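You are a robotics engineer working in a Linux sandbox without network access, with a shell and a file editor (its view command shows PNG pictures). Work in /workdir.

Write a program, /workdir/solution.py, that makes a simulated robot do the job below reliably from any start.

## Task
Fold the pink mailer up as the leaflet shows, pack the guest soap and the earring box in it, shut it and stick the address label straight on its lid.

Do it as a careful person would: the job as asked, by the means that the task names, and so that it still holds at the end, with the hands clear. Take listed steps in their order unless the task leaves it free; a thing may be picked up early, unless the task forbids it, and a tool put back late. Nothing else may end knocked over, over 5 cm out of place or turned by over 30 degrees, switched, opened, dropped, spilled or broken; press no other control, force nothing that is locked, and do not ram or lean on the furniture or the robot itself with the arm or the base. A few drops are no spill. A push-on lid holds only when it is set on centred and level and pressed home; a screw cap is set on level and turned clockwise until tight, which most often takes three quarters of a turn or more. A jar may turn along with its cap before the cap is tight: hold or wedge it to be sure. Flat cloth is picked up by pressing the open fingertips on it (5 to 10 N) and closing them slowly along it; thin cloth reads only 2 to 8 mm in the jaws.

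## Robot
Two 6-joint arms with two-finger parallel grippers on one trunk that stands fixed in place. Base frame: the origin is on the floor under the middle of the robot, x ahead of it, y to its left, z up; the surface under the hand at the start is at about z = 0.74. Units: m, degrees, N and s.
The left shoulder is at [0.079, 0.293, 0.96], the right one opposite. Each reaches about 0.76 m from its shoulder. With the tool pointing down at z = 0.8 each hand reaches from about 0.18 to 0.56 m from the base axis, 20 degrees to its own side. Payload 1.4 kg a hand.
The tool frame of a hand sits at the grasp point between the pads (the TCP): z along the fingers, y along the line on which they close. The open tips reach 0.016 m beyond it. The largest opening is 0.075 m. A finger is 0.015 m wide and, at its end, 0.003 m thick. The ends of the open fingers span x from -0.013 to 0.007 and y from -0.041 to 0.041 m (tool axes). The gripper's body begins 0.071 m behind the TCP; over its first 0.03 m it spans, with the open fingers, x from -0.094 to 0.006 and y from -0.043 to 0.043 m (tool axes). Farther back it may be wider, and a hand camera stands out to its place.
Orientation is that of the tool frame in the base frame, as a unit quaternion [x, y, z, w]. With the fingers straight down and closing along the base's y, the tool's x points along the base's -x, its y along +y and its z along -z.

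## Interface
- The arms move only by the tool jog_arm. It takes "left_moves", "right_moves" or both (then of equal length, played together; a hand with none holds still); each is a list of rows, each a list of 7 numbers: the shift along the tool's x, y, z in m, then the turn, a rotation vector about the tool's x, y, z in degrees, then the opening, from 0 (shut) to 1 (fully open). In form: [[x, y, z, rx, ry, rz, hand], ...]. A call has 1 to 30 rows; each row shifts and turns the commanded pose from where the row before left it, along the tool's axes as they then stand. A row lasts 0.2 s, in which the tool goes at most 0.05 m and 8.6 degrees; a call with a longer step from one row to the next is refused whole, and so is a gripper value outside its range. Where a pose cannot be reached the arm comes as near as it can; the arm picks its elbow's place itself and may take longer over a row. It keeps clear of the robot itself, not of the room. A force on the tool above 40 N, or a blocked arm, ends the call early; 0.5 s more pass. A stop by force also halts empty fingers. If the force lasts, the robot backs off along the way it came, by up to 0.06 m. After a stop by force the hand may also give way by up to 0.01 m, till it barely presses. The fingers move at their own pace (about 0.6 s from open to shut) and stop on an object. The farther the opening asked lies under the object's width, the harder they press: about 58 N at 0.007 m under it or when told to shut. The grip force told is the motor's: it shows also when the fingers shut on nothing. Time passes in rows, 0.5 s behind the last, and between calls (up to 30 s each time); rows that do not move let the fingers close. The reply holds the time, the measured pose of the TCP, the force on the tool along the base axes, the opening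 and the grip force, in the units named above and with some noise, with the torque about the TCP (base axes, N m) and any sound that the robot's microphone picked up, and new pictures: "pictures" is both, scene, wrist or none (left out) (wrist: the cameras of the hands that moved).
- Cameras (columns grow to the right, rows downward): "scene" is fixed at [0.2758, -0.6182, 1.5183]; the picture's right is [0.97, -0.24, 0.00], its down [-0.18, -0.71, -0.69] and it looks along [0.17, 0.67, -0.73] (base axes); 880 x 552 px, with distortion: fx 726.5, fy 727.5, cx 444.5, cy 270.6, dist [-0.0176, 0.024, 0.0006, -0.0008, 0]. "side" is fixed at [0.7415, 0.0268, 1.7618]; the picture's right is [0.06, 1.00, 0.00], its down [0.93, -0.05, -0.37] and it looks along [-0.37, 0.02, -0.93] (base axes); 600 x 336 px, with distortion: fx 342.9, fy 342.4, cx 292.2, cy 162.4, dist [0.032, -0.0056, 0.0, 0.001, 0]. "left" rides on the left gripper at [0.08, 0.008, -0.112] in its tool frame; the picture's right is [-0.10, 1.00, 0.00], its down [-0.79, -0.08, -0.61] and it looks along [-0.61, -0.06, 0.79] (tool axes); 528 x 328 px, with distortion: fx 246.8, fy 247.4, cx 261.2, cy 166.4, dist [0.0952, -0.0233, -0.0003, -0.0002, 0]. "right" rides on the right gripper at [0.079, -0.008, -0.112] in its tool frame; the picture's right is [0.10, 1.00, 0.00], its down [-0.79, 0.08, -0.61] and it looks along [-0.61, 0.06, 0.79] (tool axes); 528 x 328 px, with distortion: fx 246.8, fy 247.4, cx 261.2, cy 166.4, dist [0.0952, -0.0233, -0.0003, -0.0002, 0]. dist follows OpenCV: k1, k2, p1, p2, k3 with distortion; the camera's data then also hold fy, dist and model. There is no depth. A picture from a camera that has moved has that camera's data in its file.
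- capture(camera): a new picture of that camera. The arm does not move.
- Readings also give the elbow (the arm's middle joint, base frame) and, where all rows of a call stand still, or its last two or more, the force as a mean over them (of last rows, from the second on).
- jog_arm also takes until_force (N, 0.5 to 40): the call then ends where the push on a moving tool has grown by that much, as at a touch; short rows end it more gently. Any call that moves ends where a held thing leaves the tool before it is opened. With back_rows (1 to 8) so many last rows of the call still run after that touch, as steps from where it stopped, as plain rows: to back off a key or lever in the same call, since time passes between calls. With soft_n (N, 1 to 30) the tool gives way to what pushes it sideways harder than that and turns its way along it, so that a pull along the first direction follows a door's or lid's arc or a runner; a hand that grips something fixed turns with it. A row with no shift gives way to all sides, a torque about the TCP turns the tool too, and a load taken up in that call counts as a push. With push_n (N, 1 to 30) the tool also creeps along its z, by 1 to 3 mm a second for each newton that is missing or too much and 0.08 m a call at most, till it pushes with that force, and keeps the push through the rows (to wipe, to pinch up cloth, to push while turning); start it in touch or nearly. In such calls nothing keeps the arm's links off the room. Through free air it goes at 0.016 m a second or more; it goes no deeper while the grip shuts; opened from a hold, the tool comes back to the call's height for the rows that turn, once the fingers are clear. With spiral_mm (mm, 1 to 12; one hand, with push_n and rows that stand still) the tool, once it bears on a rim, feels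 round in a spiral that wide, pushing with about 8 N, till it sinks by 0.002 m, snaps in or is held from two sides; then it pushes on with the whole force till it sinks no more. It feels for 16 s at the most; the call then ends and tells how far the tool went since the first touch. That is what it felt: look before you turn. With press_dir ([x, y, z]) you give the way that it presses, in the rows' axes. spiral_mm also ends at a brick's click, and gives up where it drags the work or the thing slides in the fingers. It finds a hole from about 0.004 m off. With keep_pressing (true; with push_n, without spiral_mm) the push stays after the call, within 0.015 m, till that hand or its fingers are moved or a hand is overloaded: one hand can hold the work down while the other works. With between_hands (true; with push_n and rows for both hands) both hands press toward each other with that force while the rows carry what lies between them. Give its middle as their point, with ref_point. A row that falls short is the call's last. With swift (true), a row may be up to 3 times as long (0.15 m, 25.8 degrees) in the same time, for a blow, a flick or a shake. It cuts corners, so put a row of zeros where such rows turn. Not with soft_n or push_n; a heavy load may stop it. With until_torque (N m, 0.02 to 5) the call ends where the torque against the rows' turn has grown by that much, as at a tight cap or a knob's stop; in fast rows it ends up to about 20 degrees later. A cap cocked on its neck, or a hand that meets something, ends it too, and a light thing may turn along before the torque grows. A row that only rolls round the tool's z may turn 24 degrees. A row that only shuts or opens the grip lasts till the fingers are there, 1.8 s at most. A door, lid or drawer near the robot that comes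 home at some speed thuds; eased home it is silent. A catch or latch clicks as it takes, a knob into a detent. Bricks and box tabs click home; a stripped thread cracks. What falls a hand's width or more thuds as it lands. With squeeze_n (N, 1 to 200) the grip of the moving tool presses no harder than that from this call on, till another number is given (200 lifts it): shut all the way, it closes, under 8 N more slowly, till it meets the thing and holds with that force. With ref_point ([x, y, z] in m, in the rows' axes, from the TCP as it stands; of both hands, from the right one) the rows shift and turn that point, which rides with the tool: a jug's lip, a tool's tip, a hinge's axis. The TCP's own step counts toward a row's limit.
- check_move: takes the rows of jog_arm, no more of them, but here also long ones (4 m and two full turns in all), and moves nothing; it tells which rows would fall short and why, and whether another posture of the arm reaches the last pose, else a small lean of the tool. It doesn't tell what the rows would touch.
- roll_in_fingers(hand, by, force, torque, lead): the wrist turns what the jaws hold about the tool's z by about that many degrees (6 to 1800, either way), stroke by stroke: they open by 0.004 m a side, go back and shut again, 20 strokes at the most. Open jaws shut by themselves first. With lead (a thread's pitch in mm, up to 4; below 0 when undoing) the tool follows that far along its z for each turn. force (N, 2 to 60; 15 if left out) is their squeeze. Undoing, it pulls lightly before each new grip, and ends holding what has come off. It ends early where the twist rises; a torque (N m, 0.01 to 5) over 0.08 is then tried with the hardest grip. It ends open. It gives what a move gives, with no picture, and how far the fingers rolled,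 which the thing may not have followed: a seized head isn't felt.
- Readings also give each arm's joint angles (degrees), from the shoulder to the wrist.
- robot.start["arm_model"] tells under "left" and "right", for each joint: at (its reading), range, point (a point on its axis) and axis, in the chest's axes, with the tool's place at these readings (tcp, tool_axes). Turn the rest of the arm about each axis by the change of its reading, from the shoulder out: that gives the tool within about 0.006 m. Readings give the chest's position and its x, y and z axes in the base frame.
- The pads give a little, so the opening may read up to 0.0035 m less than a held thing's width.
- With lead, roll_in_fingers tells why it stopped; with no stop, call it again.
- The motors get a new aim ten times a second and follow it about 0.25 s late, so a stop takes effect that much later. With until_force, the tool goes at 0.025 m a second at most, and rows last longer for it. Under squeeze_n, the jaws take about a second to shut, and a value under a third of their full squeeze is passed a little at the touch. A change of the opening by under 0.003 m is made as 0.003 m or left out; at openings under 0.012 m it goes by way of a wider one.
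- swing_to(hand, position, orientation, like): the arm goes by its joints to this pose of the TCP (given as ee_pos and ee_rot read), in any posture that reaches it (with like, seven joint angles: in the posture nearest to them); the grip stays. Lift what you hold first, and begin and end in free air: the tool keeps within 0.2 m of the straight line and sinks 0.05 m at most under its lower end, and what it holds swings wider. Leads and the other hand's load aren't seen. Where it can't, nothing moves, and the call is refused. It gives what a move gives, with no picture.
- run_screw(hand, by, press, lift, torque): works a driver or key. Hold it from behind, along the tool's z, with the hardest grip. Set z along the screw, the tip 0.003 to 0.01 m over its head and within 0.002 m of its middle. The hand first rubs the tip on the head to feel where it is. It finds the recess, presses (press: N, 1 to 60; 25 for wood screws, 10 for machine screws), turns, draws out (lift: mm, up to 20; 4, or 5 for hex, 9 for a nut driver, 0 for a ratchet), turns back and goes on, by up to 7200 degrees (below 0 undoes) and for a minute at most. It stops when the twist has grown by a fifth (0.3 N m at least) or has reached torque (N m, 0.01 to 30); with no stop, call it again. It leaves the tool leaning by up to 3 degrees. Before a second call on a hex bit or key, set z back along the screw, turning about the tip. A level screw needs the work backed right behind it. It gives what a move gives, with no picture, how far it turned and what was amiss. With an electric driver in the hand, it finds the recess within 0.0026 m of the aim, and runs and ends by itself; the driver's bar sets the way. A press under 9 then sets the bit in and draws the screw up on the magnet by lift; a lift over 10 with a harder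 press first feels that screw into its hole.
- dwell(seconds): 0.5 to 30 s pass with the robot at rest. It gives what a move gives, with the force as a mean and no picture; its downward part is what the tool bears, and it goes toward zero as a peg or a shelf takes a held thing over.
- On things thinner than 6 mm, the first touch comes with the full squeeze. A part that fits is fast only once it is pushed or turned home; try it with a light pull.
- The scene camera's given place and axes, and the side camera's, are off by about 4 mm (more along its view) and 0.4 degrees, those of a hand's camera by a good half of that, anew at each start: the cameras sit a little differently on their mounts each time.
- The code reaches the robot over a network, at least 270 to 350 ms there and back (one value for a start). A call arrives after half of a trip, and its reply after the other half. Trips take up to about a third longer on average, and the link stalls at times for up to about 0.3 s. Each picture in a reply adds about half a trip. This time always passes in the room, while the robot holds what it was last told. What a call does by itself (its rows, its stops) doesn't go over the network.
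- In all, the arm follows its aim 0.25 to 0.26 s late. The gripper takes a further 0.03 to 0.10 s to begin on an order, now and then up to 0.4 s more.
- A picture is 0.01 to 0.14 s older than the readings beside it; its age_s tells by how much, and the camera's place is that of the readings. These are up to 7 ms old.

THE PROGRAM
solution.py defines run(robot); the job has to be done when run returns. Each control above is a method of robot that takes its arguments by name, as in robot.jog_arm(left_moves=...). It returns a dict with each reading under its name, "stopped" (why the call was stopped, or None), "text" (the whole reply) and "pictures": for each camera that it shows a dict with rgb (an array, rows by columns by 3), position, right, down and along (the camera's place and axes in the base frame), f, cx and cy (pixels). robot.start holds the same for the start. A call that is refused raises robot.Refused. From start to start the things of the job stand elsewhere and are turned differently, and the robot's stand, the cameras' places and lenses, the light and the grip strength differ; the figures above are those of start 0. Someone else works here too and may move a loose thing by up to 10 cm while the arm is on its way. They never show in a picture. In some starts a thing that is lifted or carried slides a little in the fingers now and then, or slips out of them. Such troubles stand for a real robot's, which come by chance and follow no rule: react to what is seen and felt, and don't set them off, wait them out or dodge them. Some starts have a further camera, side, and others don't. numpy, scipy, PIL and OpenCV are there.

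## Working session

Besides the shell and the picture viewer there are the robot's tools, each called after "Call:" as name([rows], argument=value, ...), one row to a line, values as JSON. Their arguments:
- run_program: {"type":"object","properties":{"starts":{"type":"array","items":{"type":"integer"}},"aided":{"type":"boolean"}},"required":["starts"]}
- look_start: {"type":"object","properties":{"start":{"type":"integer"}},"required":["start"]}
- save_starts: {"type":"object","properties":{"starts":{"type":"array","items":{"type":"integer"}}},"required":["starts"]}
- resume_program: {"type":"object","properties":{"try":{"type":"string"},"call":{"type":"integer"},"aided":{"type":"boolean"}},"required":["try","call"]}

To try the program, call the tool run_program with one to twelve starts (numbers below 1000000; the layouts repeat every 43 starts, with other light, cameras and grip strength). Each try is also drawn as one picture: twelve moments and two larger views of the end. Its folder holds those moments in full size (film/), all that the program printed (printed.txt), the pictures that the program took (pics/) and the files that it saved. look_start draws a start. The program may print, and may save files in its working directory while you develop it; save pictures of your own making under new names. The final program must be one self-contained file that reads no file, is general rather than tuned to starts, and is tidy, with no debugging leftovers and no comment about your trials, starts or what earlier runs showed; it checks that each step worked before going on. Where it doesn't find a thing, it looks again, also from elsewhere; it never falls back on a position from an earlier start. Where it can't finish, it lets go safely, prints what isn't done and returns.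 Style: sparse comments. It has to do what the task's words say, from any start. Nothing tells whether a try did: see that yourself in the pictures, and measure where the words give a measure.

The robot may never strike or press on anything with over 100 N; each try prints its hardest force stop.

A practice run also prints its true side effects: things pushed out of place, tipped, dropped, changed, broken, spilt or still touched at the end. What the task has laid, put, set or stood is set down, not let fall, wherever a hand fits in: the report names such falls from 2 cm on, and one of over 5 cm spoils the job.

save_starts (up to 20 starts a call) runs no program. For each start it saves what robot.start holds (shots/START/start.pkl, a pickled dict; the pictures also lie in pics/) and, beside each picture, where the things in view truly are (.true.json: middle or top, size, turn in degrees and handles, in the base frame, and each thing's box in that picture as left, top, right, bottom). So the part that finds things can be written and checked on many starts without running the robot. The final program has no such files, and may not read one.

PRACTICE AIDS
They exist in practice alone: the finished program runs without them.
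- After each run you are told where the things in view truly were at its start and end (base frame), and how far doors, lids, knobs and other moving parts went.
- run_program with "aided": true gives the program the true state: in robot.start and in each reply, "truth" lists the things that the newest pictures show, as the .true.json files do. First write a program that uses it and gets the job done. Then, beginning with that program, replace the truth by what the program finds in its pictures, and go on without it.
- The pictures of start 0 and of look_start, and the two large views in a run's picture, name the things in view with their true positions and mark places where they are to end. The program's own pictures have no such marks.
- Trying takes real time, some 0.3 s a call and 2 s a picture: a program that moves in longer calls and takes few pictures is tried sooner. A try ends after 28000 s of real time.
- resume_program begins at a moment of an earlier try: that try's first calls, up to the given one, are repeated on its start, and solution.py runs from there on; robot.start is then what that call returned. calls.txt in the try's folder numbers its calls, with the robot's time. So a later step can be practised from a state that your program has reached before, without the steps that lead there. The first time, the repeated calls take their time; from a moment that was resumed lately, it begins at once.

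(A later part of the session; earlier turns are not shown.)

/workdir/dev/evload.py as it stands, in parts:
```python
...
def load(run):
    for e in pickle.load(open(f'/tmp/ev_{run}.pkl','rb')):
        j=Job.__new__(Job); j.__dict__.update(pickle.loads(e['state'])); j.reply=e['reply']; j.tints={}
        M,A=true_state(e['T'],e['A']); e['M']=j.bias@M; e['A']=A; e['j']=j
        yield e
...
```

```bash
cd /workdir; sed -n 850,1220p dev/job.py
```

```text
        stroke = Stroke(self, "left", stroke.R, frame=F).arrive((0, 4, 36), 36)
        self.put(name, stroke, 0)
        self.run(stroke.by(Z * 45, step=23), squeeze_n=200)

    def pack(self, name):
        if self.inside(name):
            return self.shift_back(name)
        self.run(self.away("right"))
        if not any(self.grips(name, [PACK_LEAN])):
            self.park(name, [self.M])
        stroke, _ = self.take(name, [PACK_LEAN])
        place = pose(PACKING[name])
        stroke = Stroke(self, "left", stroke.R, frame=self.M @ place).arrive((-195 - place[0, 3], 0, 38), 36)
        self.check_hold(name, self.run(stroke.by(Z * 44, step=22), pictures="wrist"))
        self.locate()
        stroke.frame = self.M @ place
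        self.check_hold(name, self.run(stroke.to((0, -10, 82), step=35).to((0, 4, 76)).wait(1)))
        stroke.frame = stroke.frame @ pose(np.clip(stroke.p - stroke.reached(), -4, 4) * (1, 1, 0))
        self.put(name, stroke, CARD)
        self.run(stroke.to((0, -6, 80), step=20).by(vec(0, -45, 25), step=26), squeeze_n=200)

    def inside(self, name):
        """Where a thing lies in the mailer, or None."""
        score, P = find_block([self.look(hand) for hand in HANDS], name, (*SIZES[name][:2], 0), CARD + 18, self.M[:2, 3], 90)
        place = (inv(self.M) @ P)[:2, 3]
        if score > 0.35 and (abs(place) < (70, 36)).all():
            self.things[name] = turned_like(P, self.M, name)
            return tuple(place)

    def packed(self, name):
        """Whether a thing is in the mailer and leaves room for the tuck flap behind the front wall."""
        place = self.inside(name)
        return bool(place) and place[1] - SIZES[name][1] / 2 > -43

    def shift_back(self, name):
        P = self.things[name]
        stroke = Stroke(self, "left", upright(Y, PACK_LEAN), gap=SIZES[name][0] + 14, frame=P).arrive((0, -6, 85), 110)
        self.run(stroke.to((0, 4, 60)).to((0, 4, CARD + 7)).wait(1), self.away("right"))
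        stroke.gap = 0
        self.run(stroke.wait(4), squeeze_n=13)
        stroke.by(8 * Z).frame = self.M @ pose(((inv(self.M) @ P)[0, 3], PACKING[name][1], 0))
        self.put(name, stroke, CARD)
        self.run(stroke.to((0, -6, 80), step=20).by(vec(0, -45, 25), step=26), squeeze_n=200)

    def intrusion(self, P):
        """How deep points lie in the feeder or the leaflet."""
        F, L = at(inv(self.feeder), P), at(inv(self.leaflet), P)
        feeder = np.minimum(60 - abs(F[..., 0]), 68 - abs(F[..., 1] - 41))
        return np.maximum(feeder, np.minimum(200 - abs(L[..., 0]), L[..., 1]))

    def place_for(self, zone, least, turn):
        """The place within both arms' reach, near the middle, at which the zone stays clear."""
        places = [flat_pose(x, y, turn - 90) for x in range(int(max(least, min(self.edge + 85, 420))), 441, 5) for y in range(-40, 131, 10) if x + 0.8 * y < 505]
        remote = lambda x, y: np.hypot(x - 402, y - 10) / 7 + 0.6 * max(0, 388 - x)
        return min(places, key=lambda M: remote(*M[:2, 3]) + max(0, self.intrusion(at(M, zone)).max() + 12))

    def way_to(self, goal, cell=20, notch=7.5):
        """Poses of the flat blank from here to the goal, on which it brushes against as little as possible."""
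        steps = np.arange(-8, 10), np.arange(-17, 15), np.arange(0, 360, notch)
        x, y, yaw = goal[0, 3] + cell * steps[0], goal[1, 3] + cell * steps[1], yaw_of(goal) + steps[2]
        turned = np.array([OUTLINE[::5, 0] @ rot(Z * a).T for a in yaw])
        toll = np.full((len(x), len(y), len(yaw)), 1e6)
        for i, j in itertools.product(range(1, len(x) - 1), range(1, len(y) - 1)):
            P = turned + (x[i], y[j], TABLE)
            depth = np.maximum(self.intrusion(P), 80 - P[..., 0]).max(1)
            remote = max(0, np.hypot(x[i] - 60, abs(y[j]) + 212) - 575) + max(0, min(goal[0, 3], self.M[0, 3]) - 20 - x[i])
            remote += 2 * max(0, min(self.edge + 115, goal[0, 3]) - x[i])
            toll[i, j] = np.maximum(depth + 20, 0) ** 2 / 300 + remote / 15
        length = np.linalg.norm(np.indices((3, 3, 3)) - 1, axis=0)
        cost = np.full(toll.shape, 1e9)
        cost[8, 17, 0] = 0
        for _ in range(60):
            cost = np.minimum(cost, grey_erosion(cost, structure=-length, mode="wrap") + toll)
        node = (np.clip(abs(x - self.M[0, 3]).argmin(), 1, len(x) - 2), np.clip(abs(y - self.M[1, 3]).argmin(), 1, len(y) - 2),
                int(np.round((yaw_of(self.M) - yaw_of(goal)) / notch)))
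        track = [node]
        while cost[node[0], node[1], node[2] % len(yaw)] > 0:
            near = cost[node[0] - 1:node[0] + 2, node[1] - 1:node[1] + 2].take(node[2] + np.arange(-1, 2), 2, mode="wrap") + length
            near[1, 1, 1] = np.inf
            node = tuple(np.add(node, np.unravel_index(near.argmin(), near.shape)) - 1)
            track.append(node)
        track = np.array([(x[i], y[j], yaw_of(goal) + k * notch) for i, j, k in track])
        track[0] = *self.M[:2, 3], track[0, 2] + wrap(yaw_of(self.M) - track[0, 2])
        for _ in range(3):
            track[1:-1] = (track[:-2] + track[1:-1] + track[2:]) / 3
        return [flat_pose(*node) for node in track]

    def slide(self, way, pads, presses, lean):
        """Two fingertips press on the mailer at the pads and take it through the places in way."""
        start, strokes = self.M, []
        for hand, p, press in zip(HANDS, pads, presses):
            R = start[:3, :3].T @ self.slide_axes(hand, [at(M, p) for M in (start, *way)], lean)
            strokes.append(Stroke(self, hand, R, frame=start).arrive(p - 14 * unit(press), 90 + p[2] / 2))
            strokes[-1].to(p + 1.5 * unit(press), force=0.7 * press, step=6).wait(1)
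        self.run(*strokes)
        for first in range(0, len(way), 5):
            part = way[first:first + 5]
            for stroke, p, press in zip(strokes, pads, presses):
                if press[2]:
                    stroke.touched(CARD)
                for T in inv(start) @ np.array(part):
                    lead = (1.5 - 0.3 * press[2]) * unit((at(T, p) - stroke.p) * (1, 1, 0) + 1e-6)
                    stroke.to(at(T, p), force=lead + T[:3, :3] @ press, step=15)
            self.M = part[-1]
            self.watch(*(stroke.wait(1) for stroke in strokes))
            if self.astray(part[-1], 30, 12):
                break
        for stroke, press in zip(strokes, presses):
            stroke.stay()
            stroke.to(force=press * Z, rows=2).to(rows=2).by(-14 * unit(T[:3, :3] @ press), step=14)
        self.run(*strokes)

    def slide_axes(self, hand, tips, lean):
        far = max(tips, key=lambda t: np.linalg.norm((t - self.arms[hand].points[0])[:2]))
        return self.eased(hand, placed(np.eye(4), far + Z * 30, upright(SIDE[hand] * Y, lean)))[:3, :3]

    def leg(self, way, pads):
        """How many places of the way the hands can follow with their fingertips on these pads."""
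        for count, M in enumerate([self.M, *way]):
            left, right = tips = at(M, pads)
            spans = [np.linalg.norm((tip - self.arms[hand].points[0])[:2]) for hand, tip in zip(HANDS, tips)]
            if left[1] - right[1] < 165 or tips[:, 0].min() < max(self.edge + 22, 270) or max(spans) > 590 \
                    or min(spans) < 295 or abs(yaw_of(inv(self.M) @ M)) > 65:
                return count - 1
        return len(way)

    def bring_blank(self):
        way = self.way_to(self.work)
        for name in self.things:
            if self.in_the_way(self.things[name], way[1:] + [self.work]):
                self.park(name, way)
                self.clear()
        way = way[1:] or [self.work]
        pairs = [np.array(pair) for pair in itertools.permutations(PADS, 2) if np.linalg.norm(pair[0] - pair[1]) > 270]
        pads = max(pairs, key=lambda pads: self.leg(way, pads) + np.ptp(at(self.M, pads)[:, 1]) / 800 + np.linalg.norm(pads[0] - pads[1]) / 800)
        if self.leg(way, pads) < 1:
            raise Unreachable("the blank is out of reach")
        self.slide(way[:self.leg(way, pads)], pads, [-10 * Z] * 2, 12)

    def bring_box(self, goal):
        turn, shift = np.clip(wrap(yaw_of(goal) - yaw_of(self.M)), -60, 60), goal[:3, 3] - self.M[:3, 3]
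        count = int(max(abs(turn) / 5, np.linalg.norm(shift) / 12, 2))
        self.slide([pose(self.M[:3, 3] + s * shift, rot(Z * s * turn) @ self.M[:3, :3])
                    for s in np.arange(1, count + 1) / count], [vec(s * 97, 0, 48) for s in (-1, 1)], [4 * X, -4 * X], 28)

    def survey(self):
        """Looks over the table for its edge, the leaflet, the things and the label."""
        views = []
        for x, lean in ((295, 0), (380, 27)):
            paths = {h: self.cross(h, self.eased(h, placed(flat_pose(x, -s * 280, -90), (0, 0, 240), upright(Y, lean))), TABLE + 140)
                     for h, s in SIDE.items()}
            self.play(paths, dict.fromkeys(HANDS, 0), rest=1, pictures="both")
            views += [self.look(h) for h in HANDS]
        grid = table_grid((760, 0), 330, 6, 0)
        seen = sum(evidence(view, "paper", grid) * (evidence(view, "card", grid) < 0) for view in views)
        _, M = match(np.clip(seen, -1, 1) * (grid[..., 0] > 540), grid, [rectangle(200, 40)], range(-105, -74, 3), 30)
        self.leaflet = M @ pose(-40 * Y)
        views += [self.look("scene"), View(self.robot.start["pictures"]["scene"], self.tints.get("scene", CARD_TINT))]
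        self.edge = table_edge(views) + 12
        self.things = {name: self.seek(name, views) for name in PACKING}
        self.feeder = self.seek("label", views)

    def seek(self, name, views, guess=None):
        """Finds a thing or the label on its side of the table, and looks again from elsewhere till it is sure."""
        hand, base, yaws = ("right", FEEDER, range(-130, -49, 8)) if name == "label" else ("left", 0, range(0, 180, 10))
        s, best = -SIDE[hand], (0.45, None)
        for spot in (None, (400, 330), (300, 350), (520, 250), (430, 430), (380, 170), None):
            if views:
                score, guess = find_block(views, name, SIZES[name], base, (450, s * 290), 250, yaws)
                best = max(best, (score, guess), key=lambda found: found[0])
                if score > 0.72 or score > 0.58 and spot == (400, 330):
                    return guess
            x, y = spot or (np.clip(guess[0, 3] - 25, 280, 560), np.clip(s * guess[1, 3], 150, 450))
            y = max(y, (s * self.M[1, 3] + 225) * (self.angles["back"] > 60))
            T = self.eased(hand, placed(flat_pose(x, s * y, -90), (0, 0, 200), upright(Y, 8)))
            self.play({hand: self.rise(hand, TABLE + 130)}, {hand: self.gap[hand]})
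            self.play({hand: self.swing(hand, T)}, {hand: 0}, rest=2, pictures="wrist")
            views = [self.look(hand)]
        if best[1] is None:
            raise Trouble(f"the {name} is not to be found")
        return best[1]

    def until(self, done, step, *args, creases=(), tries=3):
        """Repeats a step, which may bend these creases, till it is seen to have worked."""
        why = "it did not take"
        for _ in range(tries):
            if done():
                return
            try:
                step(*args)
            except Trouble as trouble:
                why = self.note(trouble)
            self.clear(*creases)
        if not done():
            raise Trouble(f"{step.__name__.replace('_', ' ')} failed: {why}")

    def crease(self, name, angle, step, *args, also=(), tries=4):
        self.until(lambda: self.angles[name] > angle, step, *args, creases=[name, *also], tries=tries)

    def keep_near(self, goal, shift, turn, step, *args):
        """Brings the mailer back if it has strayed; the work goes on even where that does not quite succeed."""
        for _ in range(3):
            if self.astray(goal, shift, turn):
                try:
                    step(*args)
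                except Trouble as trouble:
                    self.note(trouble)
                self.clear()

    def prepare(self):
        for tries_left in (2, 1, 0):
            self.find_blank()
            if self.calibrate():
                break
            if not tries_left:
                raise Trouble("the blank is not to be seen")
            self.run(*(self.away(hand) for hand in HANDS))
        self.survey()
        self.clear()

    def arrange(self):
        self.work = self.place_for(*CREASING)
        ready = lambda: not self.astray(self.work, 28, 10) and not any(self.in_the_way(P, [self.work]) for P in self.things.values())
        self.until(ready, self.bring_blank, tries=10)

    def make_creases(self):
        for hand in HANDS[::-1]:
            self.crease(hand + " back ear", 70, self.fold_back_ear, hand)
            self.keep_near(self.work, 35, 12, self.square)
        self.until(lambda: self.angles["base"] + self.angles["back"] > 9, self.crease_back, "right", creases=["base", "back"])
        self.crease("front", 74, self.fold_front, "left", also=["left front ear", "right front ear"])
        self.keep_near(self.work, 25, 7, self.square)
        for hand in HANDS:
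            self.crease(hand + " front ear", 68, self.fold_front_ear, hand)
        self.keep_near(self.work, 25, 7, self.square)
        for hand in HANDS:
            self.crease(hand + " wall", 15, self.crease_side, hand)

    def make_walls(self):
        self.until(self.walled, self.build_walls, creases=side_creases(*HANDS) + ["lid"])
        self.loose = {"lid"}
        self.angles.update({name: 90 for name in NAMES if name in ("front", "back") or "ear" in name}, base=0)
        self.angles.update(zip(side_creases(*HANDS), (90, 81, 99) * 2))
        self.work = self.place_for(*CLOSING)

    def keep_box(self):
        self.keep_near(self.work, 22, 7, self.bring_box, self.work)

    def fill(self):
        self.keep_box()
        for name in PACKING:
            self.until(lambda: self.packed(name), self.pack, name, tries=4)
            del self.things[name]

    def shut(self):
        self.keep_box()
        self.crease("tuck", 48, self.fold_tuck, also=["lid", "left wing", "right wing"])
        self.keep_box()
        self.until(lambda: min(self.angles[name] for name in LID_FLAPS[1:]) > 78, self.fold_wings, creases=["lid", *LID_FLAPS])
        self.keep_box()
        self.loose = {"lid", "tuck"}
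        self.until(lambda: self.tucked() and self.lid_angle() > 86.5, self.close_lid, creases=["lid", "tuck"], tries=4)

    def label_plan(self):
        """Tool axes that reach the label's free edge, and a place for the mailer where they reach its lid."""
        grips = itertools.product((15, 22, 30, 38, 46, 54), range(-60, 61, 15), (1, -1))
        places = list(itertools.product((410, 450, 490), (0, -45, 45), range(-75, 76, 15), (23, 31)))
        places.sort(key=lambda p: p[0] + abs(p[1]) + 2 * abs(p[2] + 5) + 20 * p[3])
        places[:0] = [(*self.M[:2, 3], yaw_of(self.M) + 90, slope) for slope in (23, 31)]
        for pitch, turn, side in sorted(grips, key=lambda g: g[0] + 0.4 * abs(g[1])):
            grip = lambda pitch: rot(-X * pitch) @ rot(Z * turn) @ facing(Y, side * X)
            if not self.reaches("right", *(placed(self.feeder, p, grip(pitch)) for p in label_way(grip(pitch), FEEDER)), room=8):
                continue
            for x, y, yaw, slope in places:
                M = flat_pose(x, y, yaw - 90)
                poses = [placed(M @ LABEL_PLACE, p, grip(slope)) for p in label_way(grip(slope), LID)]
                if self.intrusion(at(M, BOX_RIM)).max() < -25 and self.reaches("right", *poses, room=20) \
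                        and self.label_pin(M @ LABEL_PLACE, poses)[0] > 36:
                    return grip(pitch), grip(slope), M
        raise Unreachable("the label is out of reach")

    def label_pin(self, F, others):
        """The room, place and axes with which the left hand best holds the label down beside the right one."""
        best = (-np.inf, None, None)
        for x, heading, lean in itertools.product((-28, 0, 28), (-65, -35), (30, 40)):
            p, R = vec(x, 22, LID), F[:3, :3].T @ facing(leaning((-Y, lean), (X, -5)), rot(Z * heading) @ X)
            poses = [placed(F, p + z * Z, R) for z in (0, 45)]
            if self.reaches("left", *poses):
                room = min(self.apart(P, T) for P in poses for T in others[:2])
                best = max(best, (room, p, R), key=lambda b: b[0])
                if best[0] > 44:
                    break
        return best

    def away(self, hand):
        T = inv(self.M) @ self.eased(hand, placed(flat_pose(350, -SIDE[hand] * 340, -90), Z * 170, upright(unit((-SIDE[hand], 0.6, 0)), 15)))
        return Stroke(self, hand, T[:3, :3], gap=OPEN).arrive(at(T, TIP), 130)

    def take_label(self, R):
        """Pinches a corner of the label and lifts it off the feeder."""
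        high = self.feeder[:3, :3].T @ self.eased("right", placed(self.feeder, (0, -10, 140), upright(Y, 10)))[:3, :3]
        self.run(Stroke(self, "right", high, frame=self.feeder).arrive((0, -10, 140), 130).wait(1), self.away("left"), pictures="wrist")
        score, P = find_block([self.look("right")], "label", SIZES["label"], FEEDER, self.feeder[:2, 3], 100, yaw_of(self.feeder) + np.arange(-30, 31, 6))
        moved = score < 0.6 or np.linalg.norm((inv(self.feeder) @ P)[:2, 3]) > 30
        self.feeder = P if score > 0.6 else self.seek("label", [], self.feeder)
        if moved:
            raise Trouble("the label is not where it was")
        p, before, _, above = label_way(R, FEEDER)
        stroke = Stroke(self, "right", R, gap=24, frame=self.feeder).arrive(before, 140)
        self.run(stroke.wait(1))
        self.run(stroke.to(p, step=8))
        self.run(stroke.to(p + 0.6 * (p - stroke.reached())).wait(1))
        stroke.gap = 0
        self.run(stroke.wait(4), squeeze_n=200)
        self.run(stroke.by(28 * Z).wait(1))
        self.run(stroke.to(above + 10 * Z))

    def lay_label(self, R):
        p, back, clear, above = label_way(R, LID)
        stroke = Stroke(self, "right", R, frame=self.M @ LABEL_PLACE).arrive(above + 10 * Z, 150)
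        self.watch(stroke.wait(1), self.aside("left"))
        stroke.frame = F = self.M @ LABEL_PLACE
        self.run(stroke.to(p + 22 * Z).wait(1))
        self.run(stroke.to(p + 7 * Z, step=5).wait(1))
        _, spot, axes = self.label_pin(F, [placed(F, q, R) for q in (p, back, clear)])
        pin = Stroke(self, "left", axes, frame=F).arrive(spot + 40 * Z, 120)
        self.run(pin)
        self.run(pin.to(spot + 8 * Z).to(spot, force=-7 * Z, rows=3).wait(1))
        self.run(stroke.to(gap=9).by(3 * Z).wait(1))
        self.run(stroke.to(back + 10 * Z, step=6))
        self.run(pin.to(rows=1).by(Z * 25, step=13))
        self.run(self.away("left"))
        self.run(stroke.to(clear, step=20))

    def smooth_label(self):
        self.run(self.away("right"))
        dabs = [at(LABEL_PLACE, (x, y, LID)) for x, y in ((-30, 22), (0, 22), (30, 22), (30, 0), (30, -22), (0, -22), (-30, -22), (-30, 0), (0, 0))]
        far = max(at(self.M, dabs), key=lambda p: np.linalg.norm(p - self.arms["left"].points[0]))
        R = self.M[:3, :3].T @ self.eased("left", placed(np.eye(4), far + (8, 0, 40), upright(unit((1, -1, 0)), 10)))[:3, :3]
        pin = Stroke(self, "left", R).arrive(dabs[0] + 12 * Z, 110)
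        for p in dabs:
            p = p + Z * (51.5 - p[1]) * max(0, cos(self.lid_angle()))
            pin.to(p + 13 * Z, step=30).to(p, force=-7 * Z, rows=2).wait(1).to(p + 13 * Z, rows=2)
        self.run(pin.by(40 * Z, step=20))

    def label_fit(self):
        """The label's place and turn on the lid, measured from where it belongs, or None."""
        score, P = find_block([self.look(hand) for hand in HANDS], "label", SIZES["label"], LID + 0.5, self.M[:2, 3], 70)
        if score > 0.5:
            return tuple(offset(inv(self.M @ LABEL_PLACE) @ turned_like(P, self.M, "label"))[[0, 1, 5]])

    def apply_label(self):
        take, lay, M = self.label_plan()
        self.keep_near(M, 20, 7, self.bring_box, M)
        self.take_label(take)
        self.lay_label(lay)

    def label(self):
        self.until(self.label_fit, self.apply_label)
        self.smooth_label()
        self.clear("lid")
```

```bash
cd /workdir; cat dev/first.py; cat dev/harness.py; cat dev/dry.py; cat /tmp/all.sh; cat /tmp/rep.py; cat dev/common.py
```

```text
"aided top level for experiments"
from job import *
from harness import *
fake=lambda j:isinstance(j.robot.rb,Fake)
SETS={'fold_back_ear':lambda h:{h+' back ear':90},'crease_back':lambda h:{'back':20},'fold_front':lambda h:{'front':88,'back':8},'fold_front_ear':lambda h:{h+' front ear':90},
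      'crease_side':lambda h:{h+' wall':35},'roll_side':lambda h:{h+' wall':90,h+' top':85,h+' inner':95},'raise_back':lambda h:{'back':87},'fold_tuck':lambda:{'tuck':100},'fold_wings':lambda:{'left wing':90,'right wing':90},'shut_lid':lambda h:{'lid':90},'trim_front':lambda h:{'front':90}}
class Dev(Aided):
    HOLD=property(lambda j:2*(startno()%2))
    def note(j,e):
        j.robot.say('TROUBLE',str(e)[:110],[f'{x.name}:{x.lineno}' for x in traceback.extract_tb(e.__traceback__)][1:5]); return e
    def locate(j):
        if not fake(j):
            pics=j.reply.get('pictures') or {}
            for c in (*HANDS,'scene'):
                if c not in pics: r=j.robot.capture(camera=c)
            t=truth_of(r)[0]
            if t is not None: j.M=j.bias@flat_pose(1000*t['centre'][0],1000*t['centre'][1],t['yaw'])
            elif true_M(j) is not None: j.M=j.bias@true_M(j)
        j.angles={**{n:0 for n in PANELS},**j.robot.A}
    def truth(j,n):
        t=j.robot.O.get(n) or common.load(startno()%43)[1][n]
        return j.bias@flat_pose(1000*t['centre'][0],1000*t['centre'][1],t['yaw']+90*(n=='guest soap'))
    def spot(j,n):
        if fake(j): return
        T=j.truth(n); j.things[n]=min((T@pose(R=rot(Z*a)) for a in range(0,360,90 if n=='earring box' else 180)),key=lambda P:abs(yaw_of(inv(j.things[n])@P)))
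    def spot_label(j):
        if fake(j): return
        rim=panel_rim(rectangle(45,33),3); rim[:,0,2]=0; v=j.look('right'); v.pink=v.log.min(2); v.dark=-9
        T,_,good=v.fit(inv(v.T)@j.feeder@pose((0,0,75.3)),rim,(22,12,6,3,3),[15]*3+[2]*3); P=v.T@T
        M=pose(P[:3,3]-Z*75,rot(Z*yaw_of(P))); j.robot.say('   label fit',offset(inv(j.feeder)@M),good.mean()); j.feeder=M
    def survey(j):
        if fake(j):
            j.look=lambda h:View(j.robot.start['pictures']['scene'])
        super().survey(); j.__dict__.pop('look',None)
        j.things={n:j.truth(n) for n in THINGS}; j.feeder=j.truth('address label'); j.robot.say('   leaflet',at(j.leaflet,(0,0,0))[:2],round(yaw_of(j.leaflet)))
def faked(cls):
    "in dry runs the ops are taken to work"
    for n,f in SETS.items():
        if f is None: continue
        def wrap_(n=n,f=f,old=getattr(cls,n)):
            def g(j,*a):
                if n=='fold_front': j.robot.A['front']=0
                r=old(j,*a); j.robot.A.update(f(*a)); j.locate(); return r
            g.__name__=n; return g
        setattr(cls,n,wrap_())
    oc=cls.carry
    def carry(j,st,pin,cr,R,keys):
        if cr.length==60.5: j.robot.A['front']=keys[-1][0]
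        return oc(j,st,pin,cr,R,keys)
    cls.carry=carry; cls.clicked=lambda j:True; cls.check_hold=lambda *a:0; cls.trim_back=lambda *a:0; cls.chase=lambda *a:0
    Stroke.rebase=lambda s,t=0:s; Stroke.stay=lambda s:0; Stroke.touched=lambda s,h:0; Stroke.reached=lambda s:s.p
    op=cls.put
    def put(j,n,st,h): j.width=lambda h:THINGS[n][0]; op(j,n,st,h); del j.width
    cls.put=put
    orb=cls.raise_back
    def rb(j,h): j.robot.A['back']=88; return orb(j,h)
    cls.raise_back=rb
def attempt(j,f,*a,**k):
    try: f(*a,**k); ok=True
    except Trouble as e: j.note(e); ok=False
    for _ in range(2):
        try: j.clear(); break
        except Trouble as e: j.robot.say('TROUBLE clear',e)
    return ok
def label(j):
    take,lay,M=j.label_plan(); j.robot.say('   plan',take[:,2]*10,take[:,0]*10,M[:2,3],round(yaw_of(M)))
    attempt(j,j.until,lambda:not j.astray(M,20,7),j.bring_box,M)
    j.take_label(take); j.lay_label(lay); j.clear(); j.smooth_label()
def script(j,frm=0):
    if fake(j) and not hasattr(type(j),'isfaked'): faked(type(j)); type(j).isfaked=1
    say=lambda t:j.robot.say('##',t,j.M[:2,3],round(yaw_of(j.M)))
    if frm<=0:
        j.find_blank(); j.calibrate(); j.lock(); j.locate(); j.survey(); j.clear(); j.arrange(); say(f'arranged for {j.work[:2,3]} {yaw_of(j.work):.0f}')
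    if frm<=1:
        try: j.make_creases()
        except Trouble as e:
            j.note(e)
            if j.angles['front']<75: return
            j.robot.A['front']=j.angles['front']=90; j.make_creases()
        say('creased')
    if frm<=2: attempt(j,j.build_walls); say('walls')
    if min(j.angles['left wall'],j.angles['right wall'])<80: return
    if frm<=3:
        for n in THINGS:
            inside=lambda:(abs((inv(j.M)@j.things[n])[:2,3])<(70,35)).all()
            def pack(): 
                try: j.pack(n)
                finally: j.robot.capture(camera='scene'); j.spot(n)
            attempt(j,j.until,inside,pack,tries=2)
        say('packed')
    if frm<=4:
        attempt(j,j.until,j.bent('tuck',75),j.fold_tuck,tries=3); attempt(j,j.until,lambda:min(j.angles[n] for n in('left wing','right wing'))>80,j.fold_wings,tries=1); say('flaps')
    if frm<=5 and min(j.angles[n] for n in('tuck','left wing','right wing'))>60: attempt(j,j.until,j.bent('lid',87),j.close_lid,tries=3); say('shut')
    if j.angles['lid']>75: attempt(j,label,j); say('labelled')
"dev only: logging proxy, offline stand-in, clearance model"
import sys,os,time,pickle,glob,traceback; sys.path.insert(0,'/workdir/dev')
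from core import *
import common
np.set_printoptions(suppress=True,precision=1,linewidth=220)
AB={'front wall':'front','back wall':'back','lid':'lid','tuck flap':'tuck'}
for h in HANDS:
    for a,b in (('front ear','front ear'),('back ear','back ear'),('lid wing','wing'),('outer wall','wall'),('wall top','top'),('inner wall','inner')): AB[f'{h} {a}']=f'{h} {b}'
short=lambda n:(''.join(w[0] for w in n.split()).upper()+('g' if 'wing' in n else '')) if ' ' in n else n[0].upper()
def startno():
    m=re.search(r'start(\d+)',os.getcwd()); return int(m.group(1)) if m else 20
def truth_of(r):
    A={};M=None;O={}
    for t in r.get('truth') or []:
        n=t['name']
        if n=='pink mailer': M=t
        elif n.startswith('pink mailer ') and 'now' in t: A[AB.get(n[12:],n[12:])]=t['now']
        else: O[n]=t
    return M,A,O
def capsules(arm,q,gap):
    T,P,ax=arm.chain(q); C=[]; g=gap/2
    t=lambda *p:at(T,p)
    for s in (1,-1):
        C+=[('tip',t(-1,s*(g+2),12),t(-8,s*(g+4),-12),4),('finger',t(-8,s*(g+5),-15),t(-15,s*(g+10),-62),13),('finger',t(-18,s*(g+4),-15),t(-62,s*(g+8),-66),10)]
        C+=[('body',t(-16,s*24,-93),t(-72,s*24,-93),24)]
    C+=[('cam',t(80,0,-112),t(88,0,-124),20),('stalk',t(0,0,-125),t(80,0,-122),8),('motor',t(-43,0,-115),P[5],33),('j5',P[5],P[4],36),('j4',P[4],P[3],38),('fore',P[3],P[2],36),('upper',P[2],P[1],40)]
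    return C
def segd(a,b,c,d):
    s=np.linspace(0,1,12)[:,None]; P=a+(b-a)*s; e=d-c; u=np.clip((P-c)@e/(e@e+1e-9),0,1); return np.linalg.norm(P-c-u[:,None]*e,axis=1).min()
def clearance(arms,q,gap):
    L,R=[capsules(arms[h],q[h],gap[h]) for h in HANDS]
    A,B=[np.array([[c[1],c[2]] for c in C]) for C in (L,R)]; ra,rb=[np.array([c[3] for c in C]) for C in (L,R)]
    P=A[:,None,:1]+(A[:,None,1:]-A[:,None,:1])*np.linspace(0,1,12)[:,None]; c=B[None,:,:1]; e=B[None,:,1:]-c
    u=np.clip(((P-c)*e).sum(-1,keepdims=True)/((e*e).sum(-1,keepdims=True)+1e-9),0,1); D=np.linalg.norm(P-c-u*e,axis=-1).min(-1)-ra[:,None]-rb
    lk=np.array([c[0] in('j4','j5','fore','motor') for c in L]); D=D-10*(lk[:,None]&lk)
    i,k=np.unravel_index(D.argmin(),D.shape); best=(round(D[i,k]),L[i][0],R[k][0])
    for h in HANDS: best=min(best,(round(arms[h].room(q[h]))+25,h,'BASE'))
    return best
class Proxy:
    def __init__(s,robot,n0=0):
        s.rb=robot; s.start=robot.start; s.Refused=robot.Refused; s.n=n0; s.log=[]; s.f=open('log.txt','w'); s.job=None; s.t0=time.time(); s.M=None; s.A={}; s.O=truth_of(robot.start)[2]; s.seen={}; s.last=robot.start; s.states={}
        s.log.append(dict(robot.start,n=n0,tag='start',M=None))
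    def say(s,*a): print(*a,file=s.f,flush=True)
    def __getattr__(s,name):
        def call(**k):
            s.snap()
            r=getattr(s.rb,name)(**k); s.n+=1; s.note(name,r,k); return r
        return call
    def snap(s):
        j=s.job
        if j is not None:
            try: s.states[s.n]=pickle.dumps({k:v for k,v in j.__dict__.items() if k not in('robot','reply')})
            except Exception as e: pass
    def note(s,name,r,k):
        st=[f for f in traceback.extract_stack() if not f.filename.endswith('harness.py') and f.name not in('play','move','<module>','run','<lambda>','view','_run_code','_run_module_code','run_path','_run_module_as_main')]
        tag=f'{st[-1].name}:{st[-1].lineno}' if st else ''
        if 'left_ee_pos' in r: s.last=r
        M,A,O=truth_of(r); s.A.update(A); j=s.job; out=[f"{s.n} {s.last['clock']:.0f}s {tag}"]; Mj=getattr(j,'M',None)
        if j is not None and Mj is not None and name!='capture':
            keep=j.reply; j.reply=s.last
            for h in HANDS:
                if h+'_moves' in k or name!='jog_arm':
                    out.append(f"{h[0]}{at(inv(Mj)@j.tool(h),TIP)} F{np.round(Mj[:3,:3].T@np.array(s.last[h+'_contact_force'])).astype(int)} w{j.width(h):.1f}")
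            j.reply=keep
        if M is not None and Mj is not None:
            d=inv(Mj)@flat_pose(1000*M['centre'][0],1000*M['centre'][1],M['yaw']); out.append(f"M({d[0,3]:.0f},{d[1,3]:.0f},{yaw_of(d):.0f}"+(f",t{M['tilt']})" if M['tilt'] else ')'))
        s.O.update(O)
        for n,t in O.items():
            if n in('guest soap','earring box','address label','label feeder') and Mj is not None:
                d=inv(Mj)@getattr(j,'bias',np.eye(4))@pose(1000*np.array(t['centre']),rot(Z*t['yaw'])); w=f"{n.split()[-1]}({d[0,3]:.0f},{d[1,3]:.0f},{d[2,3]:.0f},{yaw_of(d):.0f},t{t['tilt']})"
                key=(tuple(np.round(t['centre'],3)),round(t['yaw']),t['tilt'])
                if s.seen.setdefault(n,key)!=key: out.append(w); s.seen[n]=key
        out.append(' '.join(f"{short(n)}={v:.0f}" for n,v in sorted(A.items())))
        if r.get('stopped'): out.append('STOP '+r['stopped'][11:75])
        for key,v in r.items():
            if 'reach' in key or 'heard' in key or 'sound' in key or 'hits' in key or 'microphone' in key: out.append(f'!! {key[:22]}: {str(v)[:150]}')
        s.say(*out); s.log.append(dict({**s.last,'pictures':{}},**r,n=s.n,tag=tag,M=Mj,wall=time.time()-s.t0,kw=k,A=dict(s.A)))
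    def close(s):
        s.snap(); s.say('wall',round(time.time()-s.t0)); pickle.dump(s.log,open('log.pkl','wb')); pickle.dump(s.states,open('states.pkl','wb'))
def runjob(robot,cls,script,resume=None):
    p=Proxy(robot,resume[1] if resume else 0)
    if resume:
        j=cls.__new__(cls); j.__dict__.update(pickle.loads(pickle.load(open(f'/workdir/runs/{resume[0]}/states.pkl','rb'))[resume[1]])); j.robot=p; j.reply=robot.start
        if 'left_ee_pos' not in j.reply: j.reply=p.last=[e for e in pickle.load(open(f'/workdir/runs/{resume[0]}/log.pkl','rb')) if e['n']==resume[1]][0]
    else: j=cls(p)
    p.job=j
    if isinstance(robot,Fake): robot.proxy=p
    if isinstance(robot,Fake): cls.sight=lambda *a,**k:None
    try: script(j)
    except Exception:
        p.say(traceback.format_exc()[-900:])
        if isinstance(robot,Fake): traceback.print_exc()
    p.close()
class Fake:
    "arms follow the rows exactly; reports reach and arm-arm clearance"
    class Refused(Exception): pass
    worst=(999,); warn=24
    def __init__(s,start,resume=None):
        st,T=common.load(start%43); s.start=dict(st); s.pics=st['pictures']; rig=Rig(s); s.arms=rig.arms; s.T=dict(rig.aim); s.n=0
        if resume:
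            s.start=dict([e for e in pickle.load(open(f'/workdir/runs/{resume[0]}/log.pkl','rb')) if e['n']==resume[1]][0]); s.n=resume[1]
            S=pickle.loads(pickle.load(open(f'/workdir/runs/{resume[0]}/states.pkl','rb'))[resume[1]]); s.T=dict(S['aim']); s.arms=S['arms']
        s.r={k:v for k,v in s.start.items() if k.startswith(HANDS) and 'reach' not in k}; s.r.update(clock=0,pictures={},stopped=None); s.trace=[]
    def jog_arm(s,**k):
        r=dict(s.r); s.n+=1; n=max(len(k.get(h+'_moves',[])) for h in HANDS); q={h:np.array(r[h+'_joint angles'])[Arm.JOINTS] for h in HANDS}; worst=(999,); assert 0<n<=30
        for i in range(n):
            for h in HANDS:
                if h+'_moves' not in k: continue
                row=np.array(k[h+'_moves'][i]); assert np.linalg.norm(row[:3])<=0.05 and (np.linalg.norm(row[3:6])<=8.6),row
                s.T[h]=s.T[h]@nudge(row[:6]*[1000,1000,1000,1,1,1]); r[h+'_width']=row[6]*0.075
                try: q[h]=s.arms[h].joints_for(s.T[h],q[h],-0.3) if not s.arms[h].error.any() else s.arms[h].solve(s.T[h],q[h])
                except Unreachable: print('SHORT',s.n,i,h,q[h])
            gap={h:r[h+'_width']*1000 for h in HANDS}; worst=min(worst,clearance(s.arms,q,gap)+(i,)); s.trace.append((s.n,dict(q),gap))
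        s.worst=min(s.worst,worst)
        if worst[0]<s.warn: print("call",getattr(getattr(s,"proxy",None),"n",s.n-1)+1,'clearance',worst)
        for h in HANDS: r[h+'_joint angles']=np.insert(q[h],2,0); r[h+'_ee_pos']=s.T[h][:3,3]/1000; r[h+'_ee_rot']=Rotation.from_matrix(s.T[h][:3,:3]).as_quat()
        r['clock']+=0.2*n+0.9; s.r=r; return r
    def capture(s,camera): return {'pictures':{camera:s.pics.get(camera,s.pics['scene'])}}
    def dwell(s,seconds): return s.r
    def swing_to(s,**k): return s.r
def true_M(j):
    M,_,_=truth_of(j.reply)
    return None if M is None else flat_pose(1000*M['centre'][0],1000*M['centre'][1],M['yaw'])
class Aided:
    "locate() from the truth, shifted as the calibration saw it"
    def lock(j):
        T=true_M(j); j.bias=np.eye(4) if T is None else j.M@inv(T)
    def locate(j,*a,**k):
        if true_M(j) is not None: j.M=j.bias@true_M(j)
        j.angles={**{n:0 for n in PANELS},**j.robot.A}
    def lifted(j,name):
        A=j.robot.A; return sum(A.get(n,0) for n in ([name] if 'inner' not in name else [name[:-5]+x for x in('inner','top','wall')]))>12
import sys,os; sys.path.insert(0,'/workdir/dev'); sys.path.insert(0,'/workdir')
import solution, harness
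for n in sys.argv[1:]:
    os.makedirs(f'/tmp/d_start{n}',exist_ok=True); os.chdir(f'/tmp/d_start{n}')
    f=harness.Fake(int(n),getattr(solution,'RESS',{}).get(int(n))); solution.run(f); print(n,'calls',f.n,'sim time',round(f.r['clock']))
cd /workdir; export OMP_NUM_THREADS=1
for n in "$@"; do python3 dev/dry.py $n > /tmp/dry_$n.txt 2>&1; done
import re,sys
for n in range(43):
    L=open(f'/tmp/d_start{n}/log.txt').read().split('\n'); o=open(f'/tmp/dry_{n}.txt').read().split('\n'); tag={l.split()[0]:l.split()[2] for l in L if re.match(r'\d+ \d+s \S',l)}
    out=[]; seen={}
    for l in o:
        m=re.match(r"call (\d+) clearance \((-?\d+), '(\w+)', '(\w+)'",l)
        if m: k=tag.get(m.group(1),'?').split(':')[0]; seen[k]=min(seen.get(k,(99,)),(int(m.group(2)),m.group(3)[:2]+m.group(4)[:2]))
        elif l.startswith('SHORT'): seen['SHORT '+tag.get(l.split()[1],'?')]=(0,'')
        elif 'Error' in l: out.append(l[:100])
    out+=[f'{k}{v[0]}{v[1]}' for k,v in seen.items()]+sorted(set(l[8:130] for l in L if l.startswith('TROUBLE')))
    if out or not any('labelled' in l for l in L): print(n,o[-2].split()[-1],*out)
import json,glob,pickle,os,math
import numpy as np, cv2
def load(i):
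    s=pickle.load(open(f'/workdir/shots/{i}/start.pkl','rb'))
    T={}
    for f in glob.glob(f'/workdir/shots/{i}/pics/*.true.json'):
        for t in json.load(open(f))['things']: T[t['name']]=t
    return s,T
def project(c,P):
    P=np.asarray(P,float)
    d=P-np.asarray(c['position'])
    z=d@np.asarray(c['along']); x=d@np.asarray(c['right'])/z; y=d@np.asarray(c['down'])/z
    k1,k2,p1,p2,k3=c['dist']
    r2=x*x+y*y; g=1+k1*r2+k2*r2*r2+k3*r2**3
    xd=x*g+2*p1*x*y+p2*(r2+2*x*x); yd=y*g+p1*(r2+2*y*y)+2*p2*x*y
    bad=(z<0.02)|(r2>2.2)
    u=np.where(bad,-1e4,c['f']*xd+c['cx']); v=np.where(bad,-1e4,c['fy']*yd+c['cy'])
    return np.stack([u,v],-1)
def rectify(c,o,ex,ey,w,h,res):
    u,v=np.meshgrid(np.arange(w),np.arange(h))
    P=np.asarray(o)+res*((u-w/2)[...,None]*np.asarray(ex)+(v-h/2)[...,None]*np.asarray(ey))
    m=project(c,P).astype(np.float32)
    return cv2.remap(np.ascontiguousarray(c['rgb']),m[...,0],m[...,1],cv2.INTER_CUBIC)
def save(n,im): cv2.imwrite(n,im[...,::-1])
```

```bash
cd /workdir; cat dev/evload.py; cat dev/show.py; ls runs | tail -30; python3 - <<'E'
import sys; sys.path.insert(0,'dev')
import common
s,T=common.load(3)
for k,v in T.items(): print(k,v)
E
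```

```text
import sys,pickle,glob; sys.path.insert(0,'/workdir/dev')
from first import *
from scipy.optimize import least_squares
FULL={v:'pink mailer '+k for k,v in AB.items()}
def true_state(T,A):
    t=T['pink mailer']; c=1000*np.array(t['centre']); A={n:A.get(n,0.) for n in PANELS}
    rock=t['tilt'] if t['tilt']>2 and c[2]>743.5 else 0; A['base']=rock; A['back']-=rock
    M=flat_pose(c[0],c[1],t['yaw'])@pose((0,-51.5*(1-cos(rock)),0)); return M,A
def load(run):
    for e in pickle.load(open(f'/tmp/ev_{run}.pkl','rb')):
        j=Job.__new__(Job); j.__dict__.update(pickle.loads(e['state'])); j.reply=e['reply']; j.tints={}
        M,A=true_state(e['T'],e['A']); e['M']=j.bias@M; e['A']=A; e['j']=j
        yield e
RUNS=sorted(f[8:-4] for f in glob.glob('/tmp/ev_*.pkl'))
def rays_of(v,step=1):
    u=np.stack(np.meshgrid(np.arange(0,v.rgb.shape[1],step),np.arange(0,v.rgb.shape[0],step)),-1).astype(np.float32)
    p=cv2.undistortPoints(((u-v.centre)/v.focal).reshape(-1,1,2),np.eye(3),np.array(v.dist))[:,0]; return np.c_[p,np.ones(len(p))],u.shape[:2]
"show.py RUN [regex]: log lines with only the angles that changed"
import sys,glob,re
for d in sorted(glob.glob(f'/workdir/runs/{sys.argv[1]}*')):
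    print('==',d.split('/')[-1]); last={}; cur={}
    for l in open(d+'/log.txt'):
        l=l.rstrip(); cur.update(re.findall(r' ([A-Za-z]{1,3})=(-?\d+)',l))
        if re.match(r'\d+ \d+s',l):
            ch={k:v for k,v in sorted(cur.items()) if abs(int(v)-int(last.get(k,0)))>1}
            l=re.sub(r' [A-Za-z]{1,3}=-?\d+','',l); l=re.sub(r'(-?\d+\.\d?)(?=[ \]])',lambda m:str(round(float(m.group(1)))),l); l=re.sub(r' +\]',']',re.sub(r'\[ +','[',re.sub(' +',' ',l)))
            l=re.sub(r'[lr]\[-?2[01]\d -?\d+ 1[34]\d\] F\[[^\]]*\] w7[45] ','',l)+' '+' '.join(f'{k}={v}' for k,v in ch.items())
            if len(sys.argv)<3 or re.search(sys.argv[2],l) or 'STOP' in l or '!!' in l: print(l[:230]); last.update(ch)
        elif len(sys.argv)<3 or not l.startswith('  ') or re.search(sys.argv[2],l): print(l[:230])
049_start4
050_start4
051_start13
052_start4
053_start4
054_start43
054_start44
054_start46
054_start47
054_start51
054_start56
054_start61
054_start63
054_start64
054_start68
054_start69
054_start76
055_start101
055_start105
055_start107
055_start112
055_start116
055_start119
055_start122
055_start87
055_start89
055_start93
055_start94
055_start96
zz
pink mailer {'name': 'pink mailer', 'centre': [0.505, 0.099, 0.741], 'size': [0.186, 0.103, 0.003], 'yaw': 38.0, 'tilt': 0, 'foot_top_z': [0.74, 0.743], 'box': [124, 117, 239, 208]}
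guest soap {'name': 'guest soap', 'centre': [0.6, 0.377, 0.749], 'size': [0.07, 0.045, 0.018], 'yaw': 169.0, 'tilt': 0, 'foot_top_z': [0.74, 0.758], 'box': [313, 184, 330, 215]}
pink mailer inside {'name': 'pink mailer inside', 'top': [0.503, 0.102, 0.743], 'size': [0.142, 0.076], 'yaw': 38.0}
earring box {'name': 'earring box', 'centre': [0.363, 0.381, 0.749], 'size': [0.05, 0.05, 0.018], 'yaw': -165.0, 'tilt': 0, 'foot_top_z': [0.74, 0.758], 'box': [326, 61, 369, 108]}
address label {'name': 'address label', 'centre': [0.454, -0.205, 0.815], 'size': [0.09, 0.066, 0.0], 'yaw': -116.0, 'tilt': 0, 'foot_top_z': [0.815, 0.816], 'box': [-18, 174, -1, 205]}
pink mailer left inner wall {'name': 'pink mailer left inner wall', 'centre': [0.355, -0.018, 0.741], 'handles': [[0.337, -0.032, 0.741]], 'moves': 'turns', 'axis': [-0.61, 0.79, 0.0], 'pivot': [0.378, 0.0, 0.741], 'now': -0.0, 'shut_open': [90.0, 0.0], 'box': [43, 55, 117, 127]}
pink mailer left wall top {'name': 'pink mailer left wall top', 'centre': [0.381, 0.002, 0.741], 'moves': 'turns', 'axis': [-0.61, 0.79, 0.0], 'pivot': [0.384, 0.004, 0.741], 'now': -0.0, 'shut_open': [90.0, 0.0], 'box': [84, 87, 121, 129]}
pink mailer left outer wall {'name': 'pink mailer left outer wall', 'centre': [0.408, 0.023, 0.741], 'moves': 'turns', 'axis': [-0.61, 0.79, 0.0], 'pivot': [0.432, 0.042, 0.741], 'now': -0.0, 'shut_open': [90.0, 0.0], 'box': [87, 88, 158, 154]}
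pink mailer tuck flap {'name': 'pink mailer tuck flap', 'centre': [0.359, 0.288, 0.741], 'handles': [[0.347, 0.303, 0.741]], 'moves': 'turns', 'axis': [0.79, 0.61, 0.0], 'pivot': [0.375, 0.267, 0.741], 'now': -0.0, 'shut_open': [90.0, 0.0], 'box': [234, 33, 323, 131]}
pink mailer left back ear {'name': 'pink mailer left back ear', 'centre': [0.367, 0.094, 0.741], 'handles': [[0.356, 0.08, 0.741]], 'moves': 'turns', 'axis': [-0.61, 0.79, 0.0], 'pivot': [0.384, 0.109, 0.741], 'now': 0.0, 'shut_open': [90.0, 0.0], 'box': [135, 80, 182, 119]}
pink mailer left lid wing {'name': 'pink mailer left lid wing', 'centre': [0.323, 0.163, 0.741], 'handles': [[0.3, 0.158, 0.741]], 'moves': 'turns', 'axis': [-0.61, 0.79, 0.0], 'pivot': [0.342, 0.176, 0.741], 'now': 0.0, 'shut_open': [90.0, 0.0], 'box': [175, 35, 229, 99]}
pink mailer lid {'name': 'pink mailer lid', 'centre': [0.406, 0.227, 0.741], 'moves': 'turns', 'axis': [0.79, 0.61, 0.0], 'pivot': [0.436, 0.188, 0.741], 'now': -0.0, 'shut_open': [90.0, 0.0], 'box': [187, 53, 302, 163]}
pink mailer left front ear {'name': 'pink mailer left front ear', 'centre': [0.466, -0.034, 0.741], 'handles': [[0.45, -0.041, 0.741]], 'moves': 'turns', 'axis': [-0.61, 0.79, 0.0], 'pivot': [0.485, -0.021, 0.741], 'now': -0.0, 'shut_open': [90.0, 0.0], 'box': [86, 138, 124, 171]}
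pink mailer back wall {'name': 'pink mailer back wall', 'centre': [0.455, 0.164, 0.741], 'moves': 'turns', 'axis': [0.79, 0.61, 0.0], 'pivot': [0.474, 0.14, 0.741], 'now': -0.0, 'shut_open': [90.0, 0.0], 'box': [159, 95, 261, 182]}
pink mailer right lid wing {'name': 'pink mailer right lid wing', 'centre': [0.488, 0.291, 0.741], 'handles': [[0.499, 0.313, 0.741]], 'moves': 'turns', 'axis': [0.61, -0.79, 0.0], 'pivot': [0.472, 0.276, 0.741], 'now': 0.0, 'shut_open': [90.0, 0.0], 'box': [259, 135, 306, 169]}
label feeder {'name': 'label feeder', 'centre': [0.499, -0.227, 0.777], 'size': [0.12, 0.118, 0.075], 'yaw': -116.0, 'tilt': 0, 'foot_top_z': [0.74, 0.815], 'box': [-19, 150, 46, 234]}
```

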